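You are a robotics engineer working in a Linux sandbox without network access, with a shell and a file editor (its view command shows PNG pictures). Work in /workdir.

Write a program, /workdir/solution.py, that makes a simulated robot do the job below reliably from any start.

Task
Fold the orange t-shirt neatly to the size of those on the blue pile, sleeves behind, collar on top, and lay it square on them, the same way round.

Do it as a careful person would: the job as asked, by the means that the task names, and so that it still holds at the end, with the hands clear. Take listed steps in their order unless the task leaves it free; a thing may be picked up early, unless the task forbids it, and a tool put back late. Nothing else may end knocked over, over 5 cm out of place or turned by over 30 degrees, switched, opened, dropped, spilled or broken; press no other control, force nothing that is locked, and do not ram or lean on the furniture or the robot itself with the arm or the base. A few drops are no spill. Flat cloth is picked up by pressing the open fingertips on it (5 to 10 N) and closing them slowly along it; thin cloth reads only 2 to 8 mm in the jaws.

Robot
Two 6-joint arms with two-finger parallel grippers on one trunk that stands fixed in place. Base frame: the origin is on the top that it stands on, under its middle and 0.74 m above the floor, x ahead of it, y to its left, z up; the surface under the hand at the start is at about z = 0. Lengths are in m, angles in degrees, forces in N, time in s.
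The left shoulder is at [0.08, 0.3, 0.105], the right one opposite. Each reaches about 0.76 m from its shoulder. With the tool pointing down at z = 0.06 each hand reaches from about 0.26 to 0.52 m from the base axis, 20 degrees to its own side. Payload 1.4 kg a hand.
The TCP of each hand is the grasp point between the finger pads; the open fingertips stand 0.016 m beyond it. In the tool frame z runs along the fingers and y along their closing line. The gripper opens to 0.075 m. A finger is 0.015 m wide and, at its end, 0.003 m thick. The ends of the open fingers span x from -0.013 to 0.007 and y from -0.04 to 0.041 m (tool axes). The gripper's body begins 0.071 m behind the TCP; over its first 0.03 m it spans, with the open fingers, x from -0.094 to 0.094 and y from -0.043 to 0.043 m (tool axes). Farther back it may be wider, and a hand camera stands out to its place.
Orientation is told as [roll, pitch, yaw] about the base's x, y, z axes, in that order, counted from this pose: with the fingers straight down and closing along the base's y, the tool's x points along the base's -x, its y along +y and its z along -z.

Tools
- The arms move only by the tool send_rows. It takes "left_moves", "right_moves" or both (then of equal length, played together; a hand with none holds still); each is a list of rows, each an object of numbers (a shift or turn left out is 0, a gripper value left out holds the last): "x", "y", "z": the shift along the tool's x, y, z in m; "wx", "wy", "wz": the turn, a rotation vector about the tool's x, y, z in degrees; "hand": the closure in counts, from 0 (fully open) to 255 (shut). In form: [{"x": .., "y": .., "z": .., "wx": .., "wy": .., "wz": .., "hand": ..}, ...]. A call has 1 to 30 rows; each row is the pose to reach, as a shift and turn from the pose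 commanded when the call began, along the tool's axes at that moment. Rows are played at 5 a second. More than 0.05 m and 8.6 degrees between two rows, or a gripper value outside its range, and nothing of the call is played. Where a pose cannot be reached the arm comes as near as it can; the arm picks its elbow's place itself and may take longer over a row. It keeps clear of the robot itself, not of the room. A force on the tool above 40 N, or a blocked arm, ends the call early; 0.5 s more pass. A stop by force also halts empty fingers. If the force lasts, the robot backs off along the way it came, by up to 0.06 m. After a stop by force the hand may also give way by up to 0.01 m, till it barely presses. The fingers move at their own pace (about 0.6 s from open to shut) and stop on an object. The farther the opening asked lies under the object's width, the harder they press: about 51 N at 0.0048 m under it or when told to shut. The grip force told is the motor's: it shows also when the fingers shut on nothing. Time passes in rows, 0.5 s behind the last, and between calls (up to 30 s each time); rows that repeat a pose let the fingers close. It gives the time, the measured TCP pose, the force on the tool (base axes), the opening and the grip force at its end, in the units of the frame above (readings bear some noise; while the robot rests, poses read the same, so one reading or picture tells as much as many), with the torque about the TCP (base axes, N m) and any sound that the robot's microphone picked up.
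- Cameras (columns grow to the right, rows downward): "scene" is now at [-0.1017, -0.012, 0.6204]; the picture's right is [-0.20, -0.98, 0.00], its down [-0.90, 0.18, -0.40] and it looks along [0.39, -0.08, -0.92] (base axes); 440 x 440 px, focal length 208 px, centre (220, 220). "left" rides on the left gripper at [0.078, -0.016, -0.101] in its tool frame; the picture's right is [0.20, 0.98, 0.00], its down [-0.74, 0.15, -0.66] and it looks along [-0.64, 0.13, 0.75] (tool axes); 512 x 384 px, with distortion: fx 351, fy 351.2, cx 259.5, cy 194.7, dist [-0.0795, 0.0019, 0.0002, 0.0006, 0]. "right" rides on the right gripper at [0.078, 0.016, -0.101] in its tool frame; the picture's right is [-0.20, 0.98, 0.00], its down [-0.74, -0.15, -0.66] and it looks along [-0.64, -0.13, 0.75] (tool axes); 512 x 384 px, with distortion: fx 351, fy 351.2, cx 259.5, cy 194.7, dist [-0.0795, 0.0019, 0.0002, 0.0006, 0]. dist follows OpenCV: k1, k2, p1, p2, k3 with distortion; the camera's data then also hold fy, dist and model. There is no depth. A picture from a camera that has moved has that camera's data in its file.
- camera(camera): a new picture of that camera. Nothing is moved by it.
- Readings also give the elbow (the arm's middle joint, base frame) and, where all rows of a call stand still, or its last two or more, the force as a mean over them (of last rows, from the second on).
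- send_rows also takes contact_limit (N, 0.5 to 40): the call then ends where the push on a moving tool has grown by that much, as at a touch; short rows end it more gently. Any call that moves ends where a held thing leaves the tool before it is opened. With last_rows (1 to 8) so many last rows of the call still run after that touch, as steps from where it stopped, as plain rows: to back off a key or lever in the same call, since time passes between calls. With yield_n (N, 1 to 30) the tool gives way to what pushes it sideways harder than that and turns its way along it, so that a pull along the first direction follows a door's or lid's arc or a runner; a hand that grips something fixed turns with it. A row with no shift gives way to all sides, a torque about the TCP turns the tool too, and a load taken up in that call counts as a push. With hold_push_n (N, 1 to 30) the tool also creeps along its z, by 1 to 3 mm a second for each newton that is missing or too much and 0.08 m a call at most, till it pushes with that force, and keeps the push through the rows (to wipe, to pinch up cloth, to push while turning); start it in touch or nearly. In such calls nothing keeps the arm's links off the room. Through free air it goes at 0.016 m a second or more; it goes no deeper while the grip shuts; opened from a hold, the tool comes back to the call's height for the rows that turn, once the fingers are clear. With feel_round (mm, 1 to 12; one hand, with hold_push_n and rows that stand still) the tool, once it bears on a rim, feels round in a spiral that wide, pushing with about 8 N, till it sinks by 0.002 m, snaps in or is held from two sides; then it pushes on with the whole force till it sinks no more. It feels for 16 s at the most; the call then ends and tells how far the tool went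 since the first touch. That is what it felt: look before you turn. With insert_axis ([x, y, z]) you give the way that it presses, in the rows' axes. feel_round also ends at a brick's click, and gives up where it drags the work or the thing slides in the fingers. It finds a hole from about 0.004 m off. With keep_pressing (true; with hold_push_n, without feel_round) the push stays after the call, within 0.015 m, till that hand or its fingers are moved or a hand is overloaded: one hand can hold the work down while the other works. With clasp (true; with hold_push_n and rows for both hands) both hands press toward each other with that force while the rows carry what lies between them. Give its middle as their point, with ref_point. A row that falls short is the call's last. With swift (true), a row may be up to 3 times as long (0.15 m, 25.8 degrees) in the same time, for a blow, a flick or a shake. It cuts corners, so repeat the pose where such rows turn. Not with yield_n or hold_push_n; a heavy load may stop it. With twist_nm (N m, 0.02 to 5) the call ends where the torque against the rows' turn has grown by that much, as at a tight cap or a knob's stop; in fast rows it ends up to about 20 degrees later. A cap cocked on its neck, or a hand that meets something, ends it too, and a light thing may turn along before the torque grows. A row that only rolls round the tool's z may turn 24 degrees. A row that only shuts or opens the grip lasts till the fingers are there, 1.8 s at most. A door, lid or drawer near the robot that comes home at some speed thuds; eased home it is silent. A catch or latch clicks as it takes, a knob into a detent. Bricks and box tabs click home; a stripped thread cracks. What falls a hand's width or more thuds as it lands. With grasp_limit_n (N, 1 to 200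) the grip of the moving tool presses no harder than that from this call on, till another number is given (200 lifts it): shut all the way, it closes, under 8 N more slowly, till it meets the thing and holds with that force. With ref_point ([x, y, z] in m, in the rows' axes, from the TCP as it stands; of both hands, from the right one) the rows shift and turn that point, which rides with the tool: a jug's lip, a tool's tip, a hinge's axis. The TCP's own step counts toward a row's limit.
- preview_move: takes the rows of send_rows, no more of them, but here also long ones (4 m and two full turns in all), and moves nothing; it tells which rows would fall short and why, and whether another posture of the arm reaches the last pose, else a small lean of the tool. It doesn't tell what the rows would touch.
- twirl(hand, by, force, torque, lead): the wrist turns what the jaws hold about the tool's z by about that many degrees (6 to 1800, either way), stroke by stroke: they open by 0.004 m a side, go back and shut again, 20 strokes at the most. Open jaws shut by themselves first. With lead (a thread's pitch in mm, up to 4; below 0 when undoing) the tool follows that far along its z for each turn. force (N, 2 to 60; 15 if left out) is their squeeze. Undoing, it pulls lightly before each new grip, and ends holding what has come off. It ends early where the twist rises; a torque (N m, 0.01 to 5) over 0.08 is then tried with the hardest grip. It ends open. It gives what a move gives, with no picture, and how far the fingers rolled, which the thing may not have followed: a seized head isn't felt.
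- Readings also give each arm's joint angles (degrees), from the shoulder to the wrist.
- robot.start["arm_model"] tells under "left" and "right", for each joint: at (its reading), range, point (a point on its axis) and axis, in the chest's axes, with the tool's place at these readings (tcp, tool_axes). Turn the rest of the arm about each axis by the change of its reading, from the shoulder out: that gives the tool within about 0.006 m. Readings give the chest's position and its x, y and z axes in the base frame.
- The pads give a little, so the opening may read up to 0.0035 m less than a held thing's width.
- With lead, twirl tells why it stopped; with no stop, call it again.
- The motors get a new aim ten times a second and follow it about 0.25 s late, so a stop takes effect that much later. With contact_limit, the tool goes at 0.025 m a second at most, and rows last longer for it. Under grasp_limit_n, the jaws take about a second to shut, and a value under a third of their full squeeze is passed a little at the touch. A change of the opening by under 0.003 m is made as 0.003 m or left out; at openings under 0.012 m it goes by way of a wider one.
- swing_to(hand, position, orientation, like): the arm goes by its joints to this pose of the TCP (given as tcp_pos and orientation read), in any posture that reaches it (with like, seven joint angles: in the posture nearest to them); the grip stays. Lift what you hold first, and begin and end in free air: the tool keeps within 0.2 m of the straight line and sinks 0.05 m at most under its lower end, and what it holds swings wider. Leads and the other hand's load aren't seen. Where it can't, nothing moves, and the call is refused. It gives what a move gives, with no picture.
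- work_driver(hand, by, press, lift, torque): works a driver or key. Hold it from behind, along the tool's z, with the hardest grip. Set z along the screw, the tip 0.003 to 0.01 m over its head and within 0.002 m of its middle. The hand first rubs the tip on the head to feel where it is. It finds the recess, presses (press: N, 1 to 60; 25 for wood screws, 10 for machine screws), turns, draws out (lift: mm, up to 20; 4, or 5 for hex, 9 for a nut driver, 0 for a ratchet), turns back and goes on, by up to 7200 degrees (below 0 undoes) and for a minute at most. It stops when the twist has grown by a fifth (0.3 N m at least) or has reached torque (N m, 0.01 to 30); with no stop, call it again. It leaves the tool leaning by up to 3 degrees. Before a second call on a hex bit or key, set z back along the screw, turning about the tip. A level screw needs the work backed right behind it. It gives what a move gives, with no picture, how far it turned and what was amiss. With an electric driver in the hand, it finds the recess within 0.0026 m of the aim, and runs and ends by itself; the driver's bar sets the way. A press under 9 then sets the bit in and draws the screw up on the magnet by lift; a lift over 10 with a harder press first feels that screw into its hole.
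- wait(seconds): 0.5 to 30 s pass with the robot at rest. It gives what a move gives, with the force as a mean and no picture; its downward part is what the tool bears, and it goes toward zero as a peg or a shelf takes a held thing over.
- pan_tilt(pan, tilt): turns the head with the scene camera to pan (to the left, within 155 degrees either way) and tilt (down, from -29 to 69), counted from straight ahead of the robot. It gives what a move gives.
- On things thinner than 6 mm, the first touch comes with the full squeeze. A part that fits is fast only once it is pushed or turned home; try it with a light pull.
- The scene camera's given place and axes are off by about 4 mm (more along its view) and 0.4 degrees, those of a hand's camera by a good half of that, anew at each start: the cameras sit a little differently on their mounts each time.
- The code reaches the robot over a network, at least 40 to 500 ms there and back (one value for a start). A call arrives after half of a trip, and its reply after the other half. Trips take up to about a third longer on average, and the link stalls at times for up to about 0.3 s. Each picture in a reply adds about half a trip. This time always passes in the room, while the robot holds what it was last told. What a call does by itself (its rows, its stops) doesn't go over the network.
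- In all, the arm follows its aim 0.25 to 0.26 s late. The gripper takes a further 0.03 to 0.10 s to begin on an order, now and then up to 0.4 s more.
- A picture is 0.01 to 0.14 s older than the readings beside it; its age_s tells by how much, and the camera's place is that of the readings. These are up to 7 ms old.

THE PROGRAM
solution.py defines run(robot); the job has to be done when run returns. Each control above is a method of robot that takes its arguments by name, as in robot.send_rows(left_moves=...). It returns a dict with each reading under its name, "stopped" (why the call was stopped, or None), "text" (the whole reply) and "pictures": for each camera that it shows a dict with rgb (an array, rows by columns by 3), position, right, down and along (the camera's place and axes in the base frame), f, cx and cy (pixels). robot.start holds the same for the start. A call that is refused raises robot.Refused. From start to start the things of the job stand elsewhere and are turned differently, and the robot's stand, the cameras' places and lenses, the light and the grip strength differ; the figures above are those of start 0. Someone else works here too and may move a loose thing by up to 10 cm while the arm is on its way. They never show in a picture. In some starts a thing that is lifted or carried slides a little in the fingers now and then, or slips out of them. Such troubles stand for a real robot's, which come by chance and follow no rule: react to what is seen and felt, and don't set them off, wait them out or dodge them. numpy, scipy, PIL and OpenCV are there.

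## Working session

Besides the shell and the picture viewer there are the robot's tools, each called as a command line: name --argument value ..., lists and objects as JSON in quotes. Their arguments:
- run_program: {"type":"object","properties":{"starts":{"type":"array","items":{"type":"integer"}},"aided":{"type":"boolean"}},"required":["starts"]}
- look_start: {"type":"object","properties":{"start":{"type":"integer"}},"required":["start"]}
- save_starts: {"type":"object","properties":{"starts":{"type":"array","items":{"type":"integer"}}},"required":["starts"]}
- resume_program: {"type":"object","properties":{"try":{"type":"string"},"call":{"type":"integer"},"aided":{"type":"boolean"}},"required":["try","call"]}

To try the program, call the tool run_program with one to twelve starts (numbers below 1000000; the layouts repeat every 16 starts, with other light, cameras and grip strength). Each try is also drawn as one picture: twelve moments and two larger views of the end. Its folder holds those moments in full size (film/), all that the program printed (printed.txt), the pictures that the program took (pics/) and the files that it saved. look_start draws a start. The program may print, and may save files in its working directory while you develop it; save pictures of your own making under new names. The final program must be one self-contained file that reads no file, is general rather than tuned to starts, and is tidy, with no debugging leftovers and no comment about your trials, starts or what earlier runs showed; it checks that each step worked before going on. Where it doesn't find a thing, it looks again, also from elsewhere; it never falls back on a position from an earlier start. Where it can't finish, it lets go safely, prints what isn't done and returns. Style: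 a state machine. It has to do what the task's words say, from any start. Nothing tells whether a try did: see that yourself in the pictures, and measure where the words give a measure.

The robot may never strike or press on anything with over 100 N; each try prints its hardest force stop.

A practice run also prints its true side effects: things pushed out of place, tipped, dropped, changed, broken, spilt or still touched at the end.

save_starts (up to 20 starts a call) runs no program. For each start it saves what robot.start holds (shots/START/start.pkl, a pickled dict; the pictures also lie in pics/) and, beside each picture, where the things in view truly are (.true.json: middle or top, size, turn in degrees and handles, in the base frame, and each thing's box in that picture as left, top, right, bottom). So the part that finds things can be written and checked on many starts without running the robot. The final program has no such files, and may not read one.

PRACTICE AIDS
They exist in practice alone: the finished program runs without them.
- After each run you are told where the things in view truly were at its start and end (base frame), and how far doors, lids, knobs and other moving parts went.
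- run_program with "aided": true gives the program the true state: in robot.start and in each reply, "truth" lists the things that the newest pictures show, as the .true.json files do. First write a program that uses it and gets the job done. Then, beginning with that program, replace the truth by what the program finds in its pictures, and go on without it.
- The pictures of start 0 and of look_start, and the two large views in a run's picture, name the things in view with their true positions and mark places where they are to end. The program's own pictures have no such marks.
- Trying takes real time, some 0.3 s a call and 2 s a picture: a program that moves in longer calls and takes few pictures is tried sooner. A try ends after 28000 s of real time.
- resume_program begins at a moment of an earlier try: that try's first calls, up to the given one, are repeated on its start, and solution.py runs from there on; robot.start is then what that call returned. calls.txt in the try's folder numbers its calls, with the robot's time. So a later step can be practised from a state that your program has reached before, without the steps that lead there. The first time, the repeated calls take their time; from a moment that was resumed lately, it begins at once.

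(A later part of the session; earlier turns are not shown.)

View /tmp/a.png

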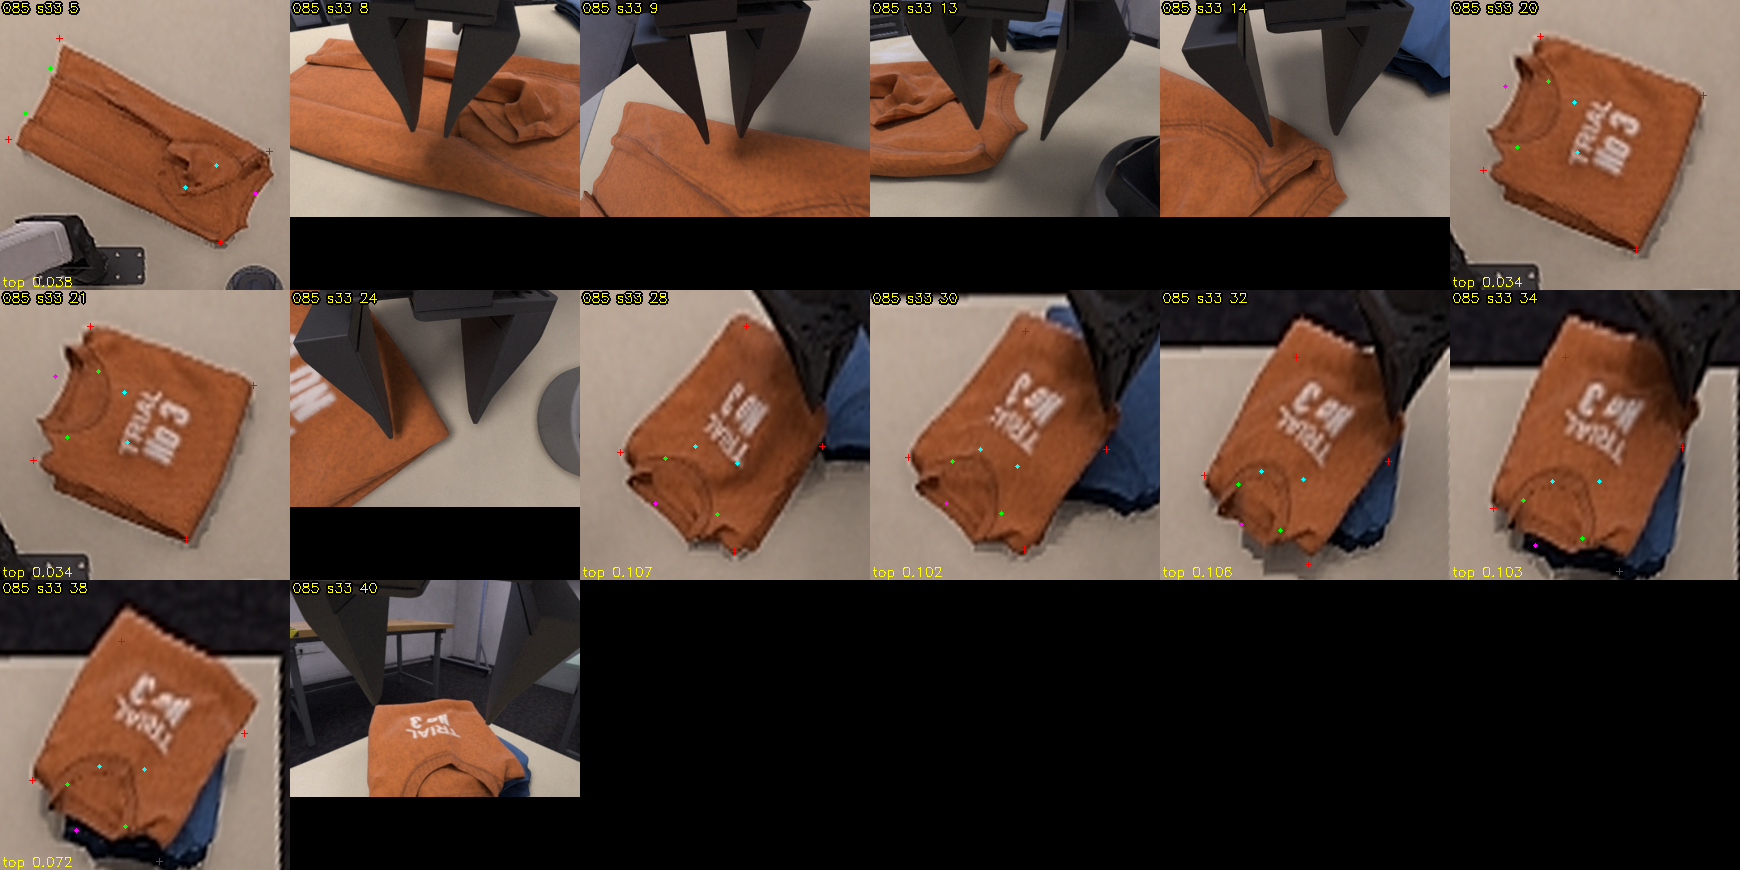

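```bash
cd /workdir; wc -l src/*; cat src/e_tow.py
```

```text
  370 src/a_arm.py
  125 src/b_see.py
  198 src/c_things.py
  258 src/d_moves.py
  217 src/e_plan.py
  138 src/e_tow.py
  366 src/f_job.py
 1672 total


# ---------------------------------------------------------------- towing the folded shirt onto the pile

TOW_BITE = 0.047                            # from a corner of the closed end to the hand
TOW_BAR = 0.16                              # from the hand back to the point that follows like a trailer's axle
TOW_BOW = 0.06                              # over the pile the hand leaves the straight way by this much at most
TOW_STOPS = (0.2, 0.12, 0.055, 0.008)       # this far before its place the packet is looked at
UPRIGHT = [0, 0, 1]


def drawbar(packet, corner):
    """The hand's spot at this corner of the closed end, with the packet's diagonal for an axis."""
    tip = packet.point(packet.length / 2, corner * packet.width / 2)
    return packet.moved(tip - TOW_BITE * unit(tip - packet.centre), tip - packet.centre)


def trailing(packet, corner, spots, angles):
    """The packet as it lies when the hand is at these spots and its diagonal has these headings."""
    bar = drawbar(packet, corner)
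    return packet.moved(spots - np.linalg.norm(bar.centre - packet.centre) * direction(angles),
                        direction(angles + heading(packet.axis) - heading(bar.axis)))


def drawn(spot, angle, to):
    """The diagonal's heading when the hand has gone on a little."""
    return nearest_turn(heading(to - spot + TOW_BAR * direction(angle)), angle)


def steered(spot, angle, goal, short):
    """The hand's spots and the headings till that far before the goal, on a bow that brings the rear into line."""
    (start, aside), spots, angles = np.moveaxis(goal.own(spot), -1, 0), [spot], [angle]
    step = np.maximum(-short - start, 0) / 8
    for k in range(1, 9):
        rest, rear = -start - k * step, aside - TOW_BAR * np.sin(angles[-1] - heading(goal.axis))
        bow = np.clip(0.8 * rest, 0, TOW_BOW)
        wanted = np.clip(-rear / np.expm1(np.maximum(rest - 0.02, 0.03) / TOW_BAR), -bow, bow)
        aside = aside + np.clip(wanted - aside, -step, step)
        spots.append(goal.point(-rest[..., None], aside[..., None]))
        angles.append(drawn(spots[-2], angles[-1], spots[-1]))
    return np.stack(spots[1:], -2), np.stack(angles[1:], -1)


def tow_ways(table, packet, goal, corner):
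    """Ways to the pile's corner and from there to the goal: their costs, the hand's spots and the headings."""
    start, end = drawbar(packet, corner), drawbar(goal, corner)
    entry = goal.point(-goal.length / 2, -corner * goal.width / 2)
    lead, trail, first, last = (values.reshape(-1, 1, 1) for values in np.meshgrid(
        np.linspace(0.04, 0.4, 5), np.linspace(0.04, 0.4, 5), np.radians(np.arange(-80, 81, 20)), np.radians(np.arange(-90, 91, 15))))
    knots = [start.centre, start.centre + lead * direction(heading(start.axis) + first[..., 0]),
             entry - trail * direction(heading(end.axis) + last[..., 0]), entry]
    t = np.linspace(0, 1, 21)[:, None]
    spots = (1 - t) ** 3 * knots[0] + 3 * t * (1 - t) ** 2 * knots[1] + 3 * t ** 2 * (1 - t) * knots[2] + t ** 3 * knots[3]
    angles = np.full(spots.shape[:2], heading(start.axis))
    for k in range(1, len(t)):
        angles[:, k] = drawn(spots[:, k - 1], angles[:, k - 1], spots[:, k])
    skew = nearest_turn(angles[:, -1] - heading(end.axis), 0)
    spots, angles = (np.concatenate(parts, 1) for parts in zip((spots, angles), steered(spots[:, -1], angles[:, -1], end, 0.0)))
    steps = np.diff(spots, axis=1)
    lengths, sideways = np.linalg.norm(steps, axis=-1), np.abs(nearest_turn(heading(steps) - angles[:, :-1], 0))
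    costs = (lengths * (0.5 + 3 * sideways ** 4)).sum(1) + 2 * skew ** 2 + 30 * nearest_turn(angles[:, -1] - heading(end.axis), 0) ** 2
    lying = trailing(packet, corner, spots[..., None, :], angles[..., None])
    rim = packet.own(points_along(packet.corners(), 0.05))
    rim, free = lying.point(rim[:, :1], rim[:, 1:]), np.linalg.norm(rim - packet.own(start.centre), axis=1) > 0.09
    costs += 30 * np.maximum(0, 0.005 - np.min([foot.distance(rim) for foot in ROBOT_FEET], 0)).max((1, 2))
    costs += 20 * np.maximum(0, -0.015 - table.inside(rim[:, :len(t)])).max((1, 2))
    costs += 40 * np.maximum(0, 0.015 - table.pile.distance(rim[:, :len(t), free])).max((1, 2))
    return costs, spots, angles


class Tow:
    """One hand that holds a corner of the packet's closed end raised, so that the rest of it trails flat behind."""

    def __init__(self, hands, side, packet, corner):
        self.hands, self.side, self.packet, self.corner = hands, side, packet, corner
        bar, self.top = drawbar(packet, corner), hands.table.pile_top
        self.grip = Grip(bar.centre, -bar.axis, opening=0.055, slack=15, floor=hands.table.floor(bar.centre))
        self.first = self.angle = heading(bar.axis)

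    def path(self, spots, angles, lift=0.032):
        """The hand's poses: low over the table, and that high over the pile."""
        heights = np.interp(self.hands.table.pile.distance(spots), (-0.04, 0, 0.05, 0.1), self.top + np.array([lift, 0.04, 0.04, -0.005]))
        unturned = wrist_angles(self.side, *self.grip.pose(0, 0)[:2])[2] + azimuth(self.side, spots) - azimuth(self.side, self.grip.spot)
        turns = np.clip(angles - self.first, unturned - ROLL_LIMIT, unturned + ROLL_LIMIT)
        return {self.side: [(at(spot, z), turned(UPRIGHT, turn) @ self.grip.frame, None) for spot, z, turn in zip(spots, heights, turns)]}

    def spot(self):
        return self.hands.tip(self.side)[:2]

    def draw(self, spots, angles):
        try:
            self.hands.follow(self.path(spots, angles), step=0.03)
        finally:
            self.angle = angles[np.linalg.norm(spots - self.spot(), axis=1).argmin()]
        if not self.hands.holds(self.side):
            raise Trouble("the shirt slipped out of the fingers")

    def expected(self):
        """Where the packet should be, going by the hand."""
        return trailing(self.packet, self.corner, self.spot(), self.angle)

    def steer(self, seen, goal, short):
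        """Draws the packet on from where it is seen, till that far before the goal."""
        bar = drawbar(seen, self.corner)
        spots, angles = steered(bar.centre, nearest_turn(heading(bar.axis), self.angle), drawbar(goal, self.corner), short)
        self.draw(spots + self.spot() - bar.centre, angles)

    def set_down(self, seen, goal):
        """Lowers the corner so that the packet's middle comes to the goal's, and lets it go."""
        bar = drawbar(seen, self.corner)
        ahead, aside = bar.own(goal.centre) - bar.own(seen.centre)
        spot = self.spot() + max(ahead, 0) * bar.axis + np.clip(aside, -0.015, 0.015) * left_of(bar.axis)
        frame = self.hands.aim[self.side][1]
        self.hands.follow({self.side: [(at(spot, self.top + 0.014), frame, None)]}, step=0.015)
        let_go(self.hands, [self.side], gap=0.035)


def choose_tow(hands, packet, goal):
    """The hand's hold and its way to the pile: the best that an arm can do."""
    options = []
    for corner in (-1, 1):
        costs, spots, angles = tow_ways(hands.table, packet, goal, corner)
        for side in SIDES:
            reach = np.linalg.norm(spots - ARM_BASE[side], axis=-1)
            strain = 20 * np.maximum(0, 0.17 - reach) + 10 * np.maximum(0, reach - 0.47) + 20 * np.maximum(0, 0.14 - spots[..., 0])
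            totals = costs + strain.max(1) + strain.mean(1)
            options += [(totals[k], side, corner, spots[k], angles[k]) for k in totals.argsort()[:40:8]]
    for cost, side, corner, spots, angles in sorted(options, key=lambda option: option[0]):
        tow = Tow(hands, side, packet, corner)
        try:
            choose_frames(hands, {side: tow.grip}, {side: spots}, angles - angles[0])
        except Trouble:
            continue
        if hands.can_follow({side: [tow.grip.pose(0, 0.12)] + tow.path(spots, angles, 0.014)[side]}):
            count = 1 + np.argmax(np.linalg.norm(spots - spots[-1], axis=1) < TOW_STOPS[0] + 0.02)
            hands.robot.note("tow", side, corner, "cost %.1f" % cost, "headings", np.degrees(angles[[0, 20, -1]]).round(), count)  # DBG
            return tow, spots[:count], angles[:count]
    raise Trouble("no hand can tow the shirt to the pile")
```

```bash
cd /workdir; cat src/f_job.py
```

```text
# ---------------------------------------------------------------- the job

HEAD_POSES = ((0, 55), (30, 55), (-30, 55), (0, 38))
CORNER_BITE = 0.028
HEAP_AREA = 0.042
FLAT_SCORE, TURNED_SCORE = 0.97, 0.86       # of a flat shirt; turned over, it has its near sleeve folded in
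STRIP_SIZE = (0.39, 0.46), (0.165, 0.212)   # lengths and widths that are good enough
PACKET_SIZE = (0.205, 0.252), (0.165, 0.213)
EDGE_MISS = (0.016, 0.023)                  # from the pile's edges: near enough at once, and after some more tows
MOST_LAYS, MOST_TOWS, MOST_TROUBLES = 32, 3, 16


class Take:
    """A way to take the shirt up: the state that does it, the grips, and where the shirt is then laid."""

    def __init__(self, state, grips, lay, patch, hold=None, trusts=None):
        self.state, self.grips, self.lay, self.patch, self.hold, self.trusts = state, grips, lay, patch, hold, trusts
        self.spots = [grip.spot for grip in grips.values()]

    def feasible(self, hands):
        line = self.spots[0] - self.spots[-1]
        turn = self.lay.slant - heading(-left_of(line)) if line.any() else 0.0
        try:
            choose_frames(hands, self.grips, self.lay.ends(np.linalg.norm(line)), turn)
        except Trouble:
            return False
        return True

    def repeats(self, missed):
        return any(len(old) == len(self.spots) and np.abs(np.subtract(old, self.spots)).max() < 0.02 for old in missed)


def kind_of(hold):
    return "top" if hold in TOP_HOLDS else "hem" if hold in HEM_HOLDS else hold


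class Job:
    """The state machine: each state is a method that does one step and returns the next state."""

    def __init__(self, robot):
        self.robot, self.table = robot, Table()
        self.hands = Hands(robot, self.table)
        self.head = self.planner = self.picture = self.shirt = self.take = self.packet = None
        self.floor = 0.0                    # the height of what the shirt lies on
        self.down = None                    # the way from collar to hem, where the last step tells it
        self.flat_score = FLAT_SCORE
        self.missed = []                    # spots at which the cloth, as it lies now, could not be pinched
        self.ends = []                      # where the hands last let go, and how surely each held a corner
        self.holds_used, self.troubled = [], []
        self.lays = self.doubts = self.tows = 0
        self.resume = self.assess

    # ---- looking

    def look(self):
        """A top view of the shirt with the hands out of the way; the head turns till shirt and pile are both seen."""
        park(self.hands)
        for head in HEAD_POSES:
            if head != self.head:
                self.robot.pan_tilt(pan=head[0], tilt=head[1])
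                self.head = head
            self.take_picture()
            cloth = MAP_XY[orange_patch(top_view(self.picture, self.table.pile_top))]
            if self.table.pile is not None and len(cloth) * CELL ** 2 > 0.005:
                if self.planner is None or np.linalg.norm(self.table.pile.centre - self.planner.pile.centre) > 0.02:
                    self.planner, pile = Planner(self.hands), self.table.pile
                    self.robot.note("pile", pile.centre.round(3), np.degrees(heading(pile.axis)).round(), pile.length, pile.width, self.table.far, self.table.edge, self.table.room)  # DBG
                self.floor = self.table.floor(cloth.mean(0))
                return top_view(self.picture, self.floor + CLOTH_TOP)
        raise Trouble("the shirt or the pile is not to be seen")

    def take_picture(self):
        self.picture, table = self.hands.picture("scene"), self.table
        if table.pile is None:
            measure_table(table, self.picture)
            table.pile = find_pile(self.picture, table.pile_top)
        else:
            table.pile = track_pile(self.picture, table.pile, table.pile_top)

    def goal(self):
        """The packet's place on the pile; its axis points away from the collar."""
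        return self.packet.moved(self.table.pile.centre, -self.table.pile.axis)

    # ---- getting the shirt flat

    def assess(self):
        """Chooses the best thing to do with the shirt as it lies, of those that the arms can do."""
        view = self.look()
        self.shirt = Shirt(view, self.down)
        if self.shirt.score < 0.55 and self.down is not None:
            self.shirt, self.down = Shirt(view), None
        shirt = self.shirt  # DBG
        self.robot.note("FIT %.2f up %d exp %d" % (shirt.score, shirt.face_up, self.down is not None), [float(round(shirt.shows(uv, 0.05), 2)) for uv in HANDLES], "hem %.2f" % shirt.shows([0, SHIRT_LENGTH], 0.15, 0.022))  # DBG
        self.lays, self.tows = self.lays + 1, 0
        if self.lays > MOST_LAYS:
            return self.give_up
        flat, handles = self.shirt.score > self.flat_score - 0.02 * self.doubts, self.open_handles()
        self.doubts += not flat and self.shirt.score > 0.8 and self.holds_used[-1:] > [] and self.holds_used[-1] not in TOP_HOLDS
        for self.take in itertools.chain(self.takes_to_fold(handles) if flat else [], self.takes_to_turn(handles, flat),
                                         self.takes_to_spread()):
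            if not self.take.repeats(self.missed) and self.take.feasible(self.hands):
                save_top(self.robot, view, "%s%s_%.2f%s" % (self.take.state.__name__[:4], "" if self.take.hold is None else "%d%d" % self.take.hold, shirt.score, "U" if shirt.face_up else "D"), self.take.spots, [shirt.point(SHIRT_OUTLINE)] if shirt.score > 0.55 else [])  # DBG
                return self.take.state
        self.missed = []
        raise Trouble("no hand can get at the shirt")

    def open_handles(self):
        """Grips for those of the shoulders, hem corners and sleeves that lie open."""
        shirt, corners, handles = self.shirt, corners_of(self.shirt.patch), {}
        hem_open = shirt.shows([0, SHIRT_LENGTH], 0.15, within=0.022) > 0.5
        for k, uv in enumerate(HANDLES):
            if not corners or shirt.score < (0.55 if self.down is not None else 0.6 if k in HEMS else 0.66):
                continue
            spot = shirt.point(uv)
            tip, inward, _ = min(corners, key=lambda corner: np.linalg.norm(corner[0] + CORNER_BITE * corner[1] - spot))
            astray = np.linalg.norm(tip + CORNER_BITE * inward - spot)
            if k in SHOULDERS and shirt.shows(uv, 0.045) > 0.8:
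                handles[k] = Grip(spot, shirt.down)
            elif k in SLEEVES and astray < 0.06 or k in HEMS and astray < 0.04 and hem_open:
                handles[k] = Grip(tip + CORNER_BITE * inward, inward)
        return handles

    def takes_to_fold(self, handles):
        shirt, planner = self.shirt, self.planner
        shoulder, hem = FOLD_HOLD[0] * [planner.first_side, 1], HEMS[planner.first_side > 0]
        if shirt.face_up and hem in handles and shirt.shows(shoulder, 0.06) > 0.75:
            grips = planner.by_hand([Grip(shirt.point(shoulder), shirt.across, opening=0.04, slack=15, border=False), handles[hem]])
            if planner.pair_cost(*(grip.spot for grip in grips)) < 3:
                yield Take(self.fold_first_side, dict(zip(SIDES, grips)), planner.fold_lay, shirt.patch)

    def takes_to_turn(self, handles, flat):
        """Two of the handles, those first that lead to the first fold soonest."""
        costs = {}
        for hold, to_go in self.planner.to_go.items():
            if set(hold) <= set(handles) and (flat or hold not in SIDE_HOLDS):
                costs[hold] = to_go + self.planner.pair_cost(*(handles[k].spot for k in hold))
                costs[hold] += 0.5 * self.holds_used.count(hold) + 3 * (kind_of(hold) in map(kind_of, self.holds_used[-1:]))
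        self.robot.note("holds", {k: float(c.round(1)) for k, c in costs.items()})  # DBG
        for hold in sorted(costs, key=costs.get):
            if costs[hold] < BARRED:
                yield Take(self.turn_over, {side: handles[k] for side, k in zip(SIDES, hold)}, self.planner.best_lay[hold],
                           self.shirt.patch, hold=hold)

    def takes_to_spread(self):
        """Two points far apart that are likely corners of the shirt, or else one that a hand can get."""
        heaped = self.shirt.patch.sum() * CELL ** 2 < HEAP_AREA
        patch = orange_patch(top_view(self.picture, self.floor + HEAP_TOP)) if heaped else self.shirt.patch
        tips, inwards, sharpness = map(np.array, zip(*corners_of(patch)))
        bite, opening, rise = (0.035, 0.065, 0.002) if heaped else (CORNER_BITE, 0.048, 0.0)
        grips = [Grip(spot, inward, opening, floor=self.table.floor(spot) + rise) for spot, inward in zip(tips + bite * inwards, inwards)]
        hung = distance_to_segment(tips, self.ends[0][0], self.ends[-1][0] + 1e-6) if self.ends else np.ones(len(tips))
        trusts, fresh = 0.3 * sharpness + 0.7 * hung / hung.max(), np.ones(len(tips), bool)
        for end, trust in self.ends:
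            held = np.linalg.norm(tips - end, axis=1) < 0.06
            trusts[held], fresh[held] = trust * (0.8 + 0.2 * sharpness[held]), False
        merits = {}
        for i, j in itertools.permutations(range(len(grips)), 2):
            span = np.linalg.norm(grips[i].spot - grips[j].spot)
            if span > 0.12 and (fresh[i] or fresh[j]):
                merits[("left", i), ("right", j)] = (trusts[i] + trusts[j] + min(span, 0.45)
                                                     - 0.5 * self.planner.pair_cost(grips[i].spot, grips[j].spot))
        for side, k in itertools.product(SIDES, range(len(grips))):
            merits[(side, k),] = trusts[k] - 2 - 0.3 * sample(self.planner.pinching[side], grips[k].spot)
        for picks in sorted(merits, key=merits.get, reverse=True):
            yield Take(self.spread, {side: grips[k] for side, k in picks}, self.planner.usual_lay, None if heaped else patch,
                       trusts=[trusts[k] for _, k in picks])

    def pick_up(self):
        self.missed.append(self.take.spots)
        pinch(self.hands, self.take.grips, self.take.patch)
        self.ends, self.missed, self.down, self.flat_score = [], [], None, FLAT_SCORE
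        return Held(self.hands, tuple(self.take.grips))

    def spread(self):
        """Hangs the cloth up by two of its corners and lays it out."""
        held = self.pick_up()
        held.hang(self.take.lay, 0.43, 0.04)
        wide, depth = held.span > 0.455, loose_depth(held.span)
        lay, held.span = self.planner.loose_lay(held.span)
        held.lay_down(lay, depth)
        let_go(self.hands, held.sides)
        self.ends = [(lay.ends(held.span)[side], trust * (0.95 if wide else 0.55)) for side, trust in zip(held.sides, self.take.trusts)]
        self.holds_used.append(None)
        return self.assess

    def turn_over(self):
        """Hangs the shirt up by two of its handles and lays it down flat."""
        lay, points = self.take.lay, HANDLES[list(self.take.hold)]
        held = self.pick_up()
        self.holds_used.append(self.take.hold)
        held.hang(lay, hanging_depth(points), 0.015)
        held.lay_down(lay, hanging_depth(points))
        let_go(self.hands, SIDES)
        self.ends, self.down = [(end, 0.6) for end in lay.ends(held.span).values()], lay.way(points, [0, 1])
        if self.take.hold in SIDE_HOLDS and as_held(points, points)[1] != self.shirt.face_up:
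            self.flat_score = TURNED_SCORE
        return self.assess

    # ---- folding

    def fold_first_side(self):
        """Hangs the shirt up by the first fold's line and lays it face down, that side on its back."""
        lay, hold = self.take.lay, self.planner.fold_hold
        held = self.pick_up()
        self.holds_used = []
        held.hang(lay, hanging_depth(hold), 0.008)
        held.lay_down(lay, hanging_depth(hold))
        self.down, hem_hand = lay.way(hold, [0, 1]), other(self.planner.collar_hand)
        fold_over(self.hands, lay.way(hold, [-self.planner.first_side, 0]), {hem_hand: HEM_HOLD[0] - STRIP_WIDTH / 2 - 0.006})
        let_go(self.hands, SIDES)
        return self.fold_second_side

    def fold_second_side(self):
        """Takes the far sleeve and hem corner and turns that side over."""
        view, planner = self.look(), self.planner
        shirt, mirror = Shirt(view, self.down, face_up=False), [planner.first_side, 1]
        u, v = (shirt.own(outline_of(shirt.patch)) * mirror).T
        on_edge, ends = (u > 0.04) & (v > 0.06) & (v < 0.39), np.array([0.05, 0.41])
        edge = np.polyval(np.polyfit(v[on_edge], u[on_edge], 1), ends) if on_edge.sum() > 50 else 0 * ends
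        line = shirt.point(np.c_[edge - edge.mean() / 2 - 0.75 * STRIP_WIDTH, ends] * mirror)
        sleeve, hem = np.argmax(-u - (v > 0.22)), np.argmax(v - u)
        spots = shirt.point(np.array([[u[sleeve] + 0.028, v[sleeve]], [u[hem] + 0.02, v[hem] - 0.014]]) * mirror)
        self.robot.note("FOLD1 fit %.2f" % shirt.score, "edge", edge.round(3), "sleeve %.3f %.3f hem %.3f %.3f" % (u[sleeve], v[sleeve], u[hem], v[hem]))  # DBG
        save_top(self.robot, view, "second_%.2f" % shirt.score, spots, [shirt.point(SHIRT_OUTLINE), line])  # DBG
        if shirt.score < 0.72 or np.abs(edge - STRIP_WIDTH / 2).max() > 0.033 or not -0.18 < u[hem] < -0.13 or v[hem] < 0.39:
            return self.assess
        self.down, inward = shirt.down, planner.first_side * shirt.across
        grips = {side: Grip(spot, inward, opening=0.04, slack=45) for side, spot in zip(SIDES, planner.by_hand(spots))}
        reach = {side: abs((grip.spot - line[0]) @ left_of(unit(line[1] - line[0]))) for side, grip in grips.items()}
        choose_frames(self.hands, grips, {side: grip.spot + 2 * reach[side] * inward for side, grip in grips.items()})
        pinch(self.hands, grips, shirt.patch)
        fold_over(self.hands, inward, reach)
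        let_go(self.hands, SIDES)
        return self.fold_across

    def fold_across(self):
        """Takes the strip's shoulders and carries them back to its hem, which brings the collar on top."""
        view = self.look()
        strip = Folded(self.picture, [0.008], -self.down)
        self.robot.note("STRIP", strip.centre.round(3), np.degrees(heading(strip.axis)).round(), "%.3f x %.3f fill %.2f over %.3f" % (strip.length, strip.width, strip.fill, strip.overhang))  # DBG
        save_top(self.robot, view, "strip", [], [strip.corners()[[0, 1, 2, 3, 0]]])  # DBG
        if not strip.neat(*STRIP_SIZE):
            return self.assess
        self.down = -strip.axis
        grips, advance, goals, frames = choose_crossing(self.hands, self.planner, strip)
        goals = sight_goals(self.hands, goals, frames, self.down, strip.patch)
        pinch(self.hands, grips, strip.patch)
        self.hands.follow(cross_paths(grips, advance, goals, frames), step=0.035)
        let_go(self.hands, SIDES, gap=0.035)
        return self.smooth

    def smooth(self):
        """Strokes the upper half toward the collar, which may have curled back."""
        view = self.look()
        packet = Folded(self.picture, PACKET_LEVELS, -self.down)
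        self.robot.note("CROSSED %.3f x %.3f fill %.2f over %.3f" % (packet.length, packet.width, packet.fill, packet.overhang))  # DBG
        save_top(self.robot, view, "crossed", [], [packet.corners()[[0, 1, 2, 3, 0]]])  # DBG
        if packet.length > PACKET_SIZE[0][0]:
            return self.inspect
        start, end = (packet.point(packet.length / 2 - way, 0) for way in (0.125, 0.255))
        side = min(SIDES, key=lambda side: sample(self.planner.reach[side], np.array([start, end])).sum())
        grip = Grip(start, left_of(packet.axis), opening=0.055, slack=10, border=False)
        choose_frames(self.hands, {side: grip}, {side: end})
        stroke(self.hands, side, grip, end)
        return self.inspect

    # ---- laying it on the pile

    def inspect(self):
        """Measures the packet where it lies: the job is done, or it has to be towed, or folded anew."""
        view = self.look()
        self.packet = packet = Folded(self.picture, self.floor + PACKET_LEVELS, -self.down)
        self.down, pile = -packet.axis, self.table.pile
        miss = np.abs(pile.own(packet.corners()) - pile.own(pile.corners()[[2, 3, 0, 1]])).max()
        self.robot.note("PACKET %.3f x %.3f fill %.2f over %.3f" % (packet.length, packet.width, packet.fill, packet.overhang), "print", print_shows(view, orange_patch(view)), "miss %.3f" % miss, "off", self.goal().own(packet.centre).round(3), "turn %.0f" % np.degrees(nearest_turn(heading(packet.axis) - heading(-pile.axis), 0)))  # DBG
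        save_top(self.robot, top_view(self.picture, self.floor + 0.014), "packet", [], [packet.corners()[[0, 1, 2, 3, 0]], pile.corners()[[0, 1, 2, 3, 0]]])  # DBG
        in_reach_of_goal = self.floor == 0 or self.goal().own(packet.centre)[0] < 0.008 and self.tows < MOST_TOWS
        if packet.neat(*PACKET_SIZE) and print_shows(view, orange_patch(view)):
            if miss < EDGE_MISS[0] or miss < EDGE_MISS[1] and not in_reach_of_goal:
                return self.finish
            if in_reach_of_goal:
                return self.tow
        self.down = None
        return self.assess

    def tow(self):
        """Tows the packet onto the pile, steers it into line as the scene camera sees it, and sets it down."""
        self.tows += 1
        tow, spots, angles = choose_tow(self.hands, self.packet, self.goal())
        pinch(self.hands, {tow.side: tow.grip}, self.packet.patch)
        try:
            tow.draw(spots, angles)
            for short in TOW_STOPS[1:]:
                tow.steer(self.watch(tow), self.goal(), short)
            tow.set_down(self.watch(tow), self.goal())
        finally:
            self.down = -tow.expected().axis
        return self.inspect

    def watch(self, tow):
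        """Where the packet is while it is towed over the pile."""
        self.take_picture()
        seen = self.packet.found_again(self.picture, self.table.drape(MAP_XY), tow.expected(), tow.grip.spot)
        self.robot.note("watch off", self.goal().own(seen.centre).round(3), "turn %.0f" % np.degrees(nearest_turn(heading(seen.axis) - heading(self.goal().axis), 0)), "exp", self.goal().own(tow.expected().centre).round(3), "%.0f" % np.degrees(nearest_turn(heading(tow.expected().axis) - heading(self.goal().axis), 0)), "pile", self.table.pile.centre.round(3))  # DBG
        save_top(self.robot, top_view(self.picture, self.table.drape(MAP_XY) + 0.014), "watch", [self.hands.tip(tow.side)], [seen.corners()[[0, 1, 2, 3, 0]], self.table.pile.corners()[[0, 1, 2, 3, 0]]])  # DBG
        return seen

    # ---- endings and troubles

    def finish(self):
        print("The shirt is folded and lies square on the pile.")

    def after_trouble(self, state):
        """The state to go to when this one has failed; the later steps are tried again if the cloth still allows it."""
        self.troubled.append((state, self.lays))
        if state == self.give_up:
            return None
        if state != self.recover:
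            again = {self.fold_second_side: state, self.fold_across: state, self.smooth: state, self.tow: self.inspect}
            self.resume = again.get(state, self.assess) if self.troubled.count(self.troubled[-1]) < 3 else self.assess
        return self.recover if len(self.troubled) < MOST_TROUBLES else self.give_up

    def recover(self):
        self.put_down()
        return self.resume

    def give_up(self):
        print("Not done: the shirt does not lie neatly folded on the pile.")
        self.put_down()
        park(self.hands)

    def put_down(self):
        """Lays down what the hands hold and opens them."""
        hands = self.hands
        holding = tuple(side for side in SIDES if hands.holds(side))
        height = max((hands.tip(side)[2] for side in holding), default=0)
        try:
            if height > 0.2:
                park(hands, [side for side in SIDES if side not in holding])
                held = Held(hands, holding)
                lay, held.span = self.planner.loose_lay(held.span)
                held.lay_down(lay, np.clip(height - HANG_CLEAR, 0.3, 0.42))
            elif holding:
                spots = {side: hands.tip(side)[:2] for side in holding}
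                hands.follow({side: [(at(spot, self.table.floor(spot) + 0.025), None, None)] for side, spot in spots.items()})
        finally:
            hands.follow({side: [(hands.tip(side) + [0, 0, 0.003], None, FULL_OPENING)] * 3 for side in SIDES})


def run(robot):
    robot = Spy(robot)  # DBG
    job = Job(robot)
    state = job.assess
    while state is not None:
        robot.note("STATE", state.__name__)  # DBG
        if robot.clock > TIME_CAP and state == job.assess: print("CAP"); break  # DBG
        try:
            state = state()
        except (Trouble, robot.r.Refused) as trouble:
            robot.note("TROUBLE", trouble)  # DBG
            print(f"{state.__name__}: {trouble}")
            state = job.after_trouble(state)
        except Exception:  # DBG
            robot.note("EXC", traceback.format_exc()); print("EXC"); break  # DBG
```

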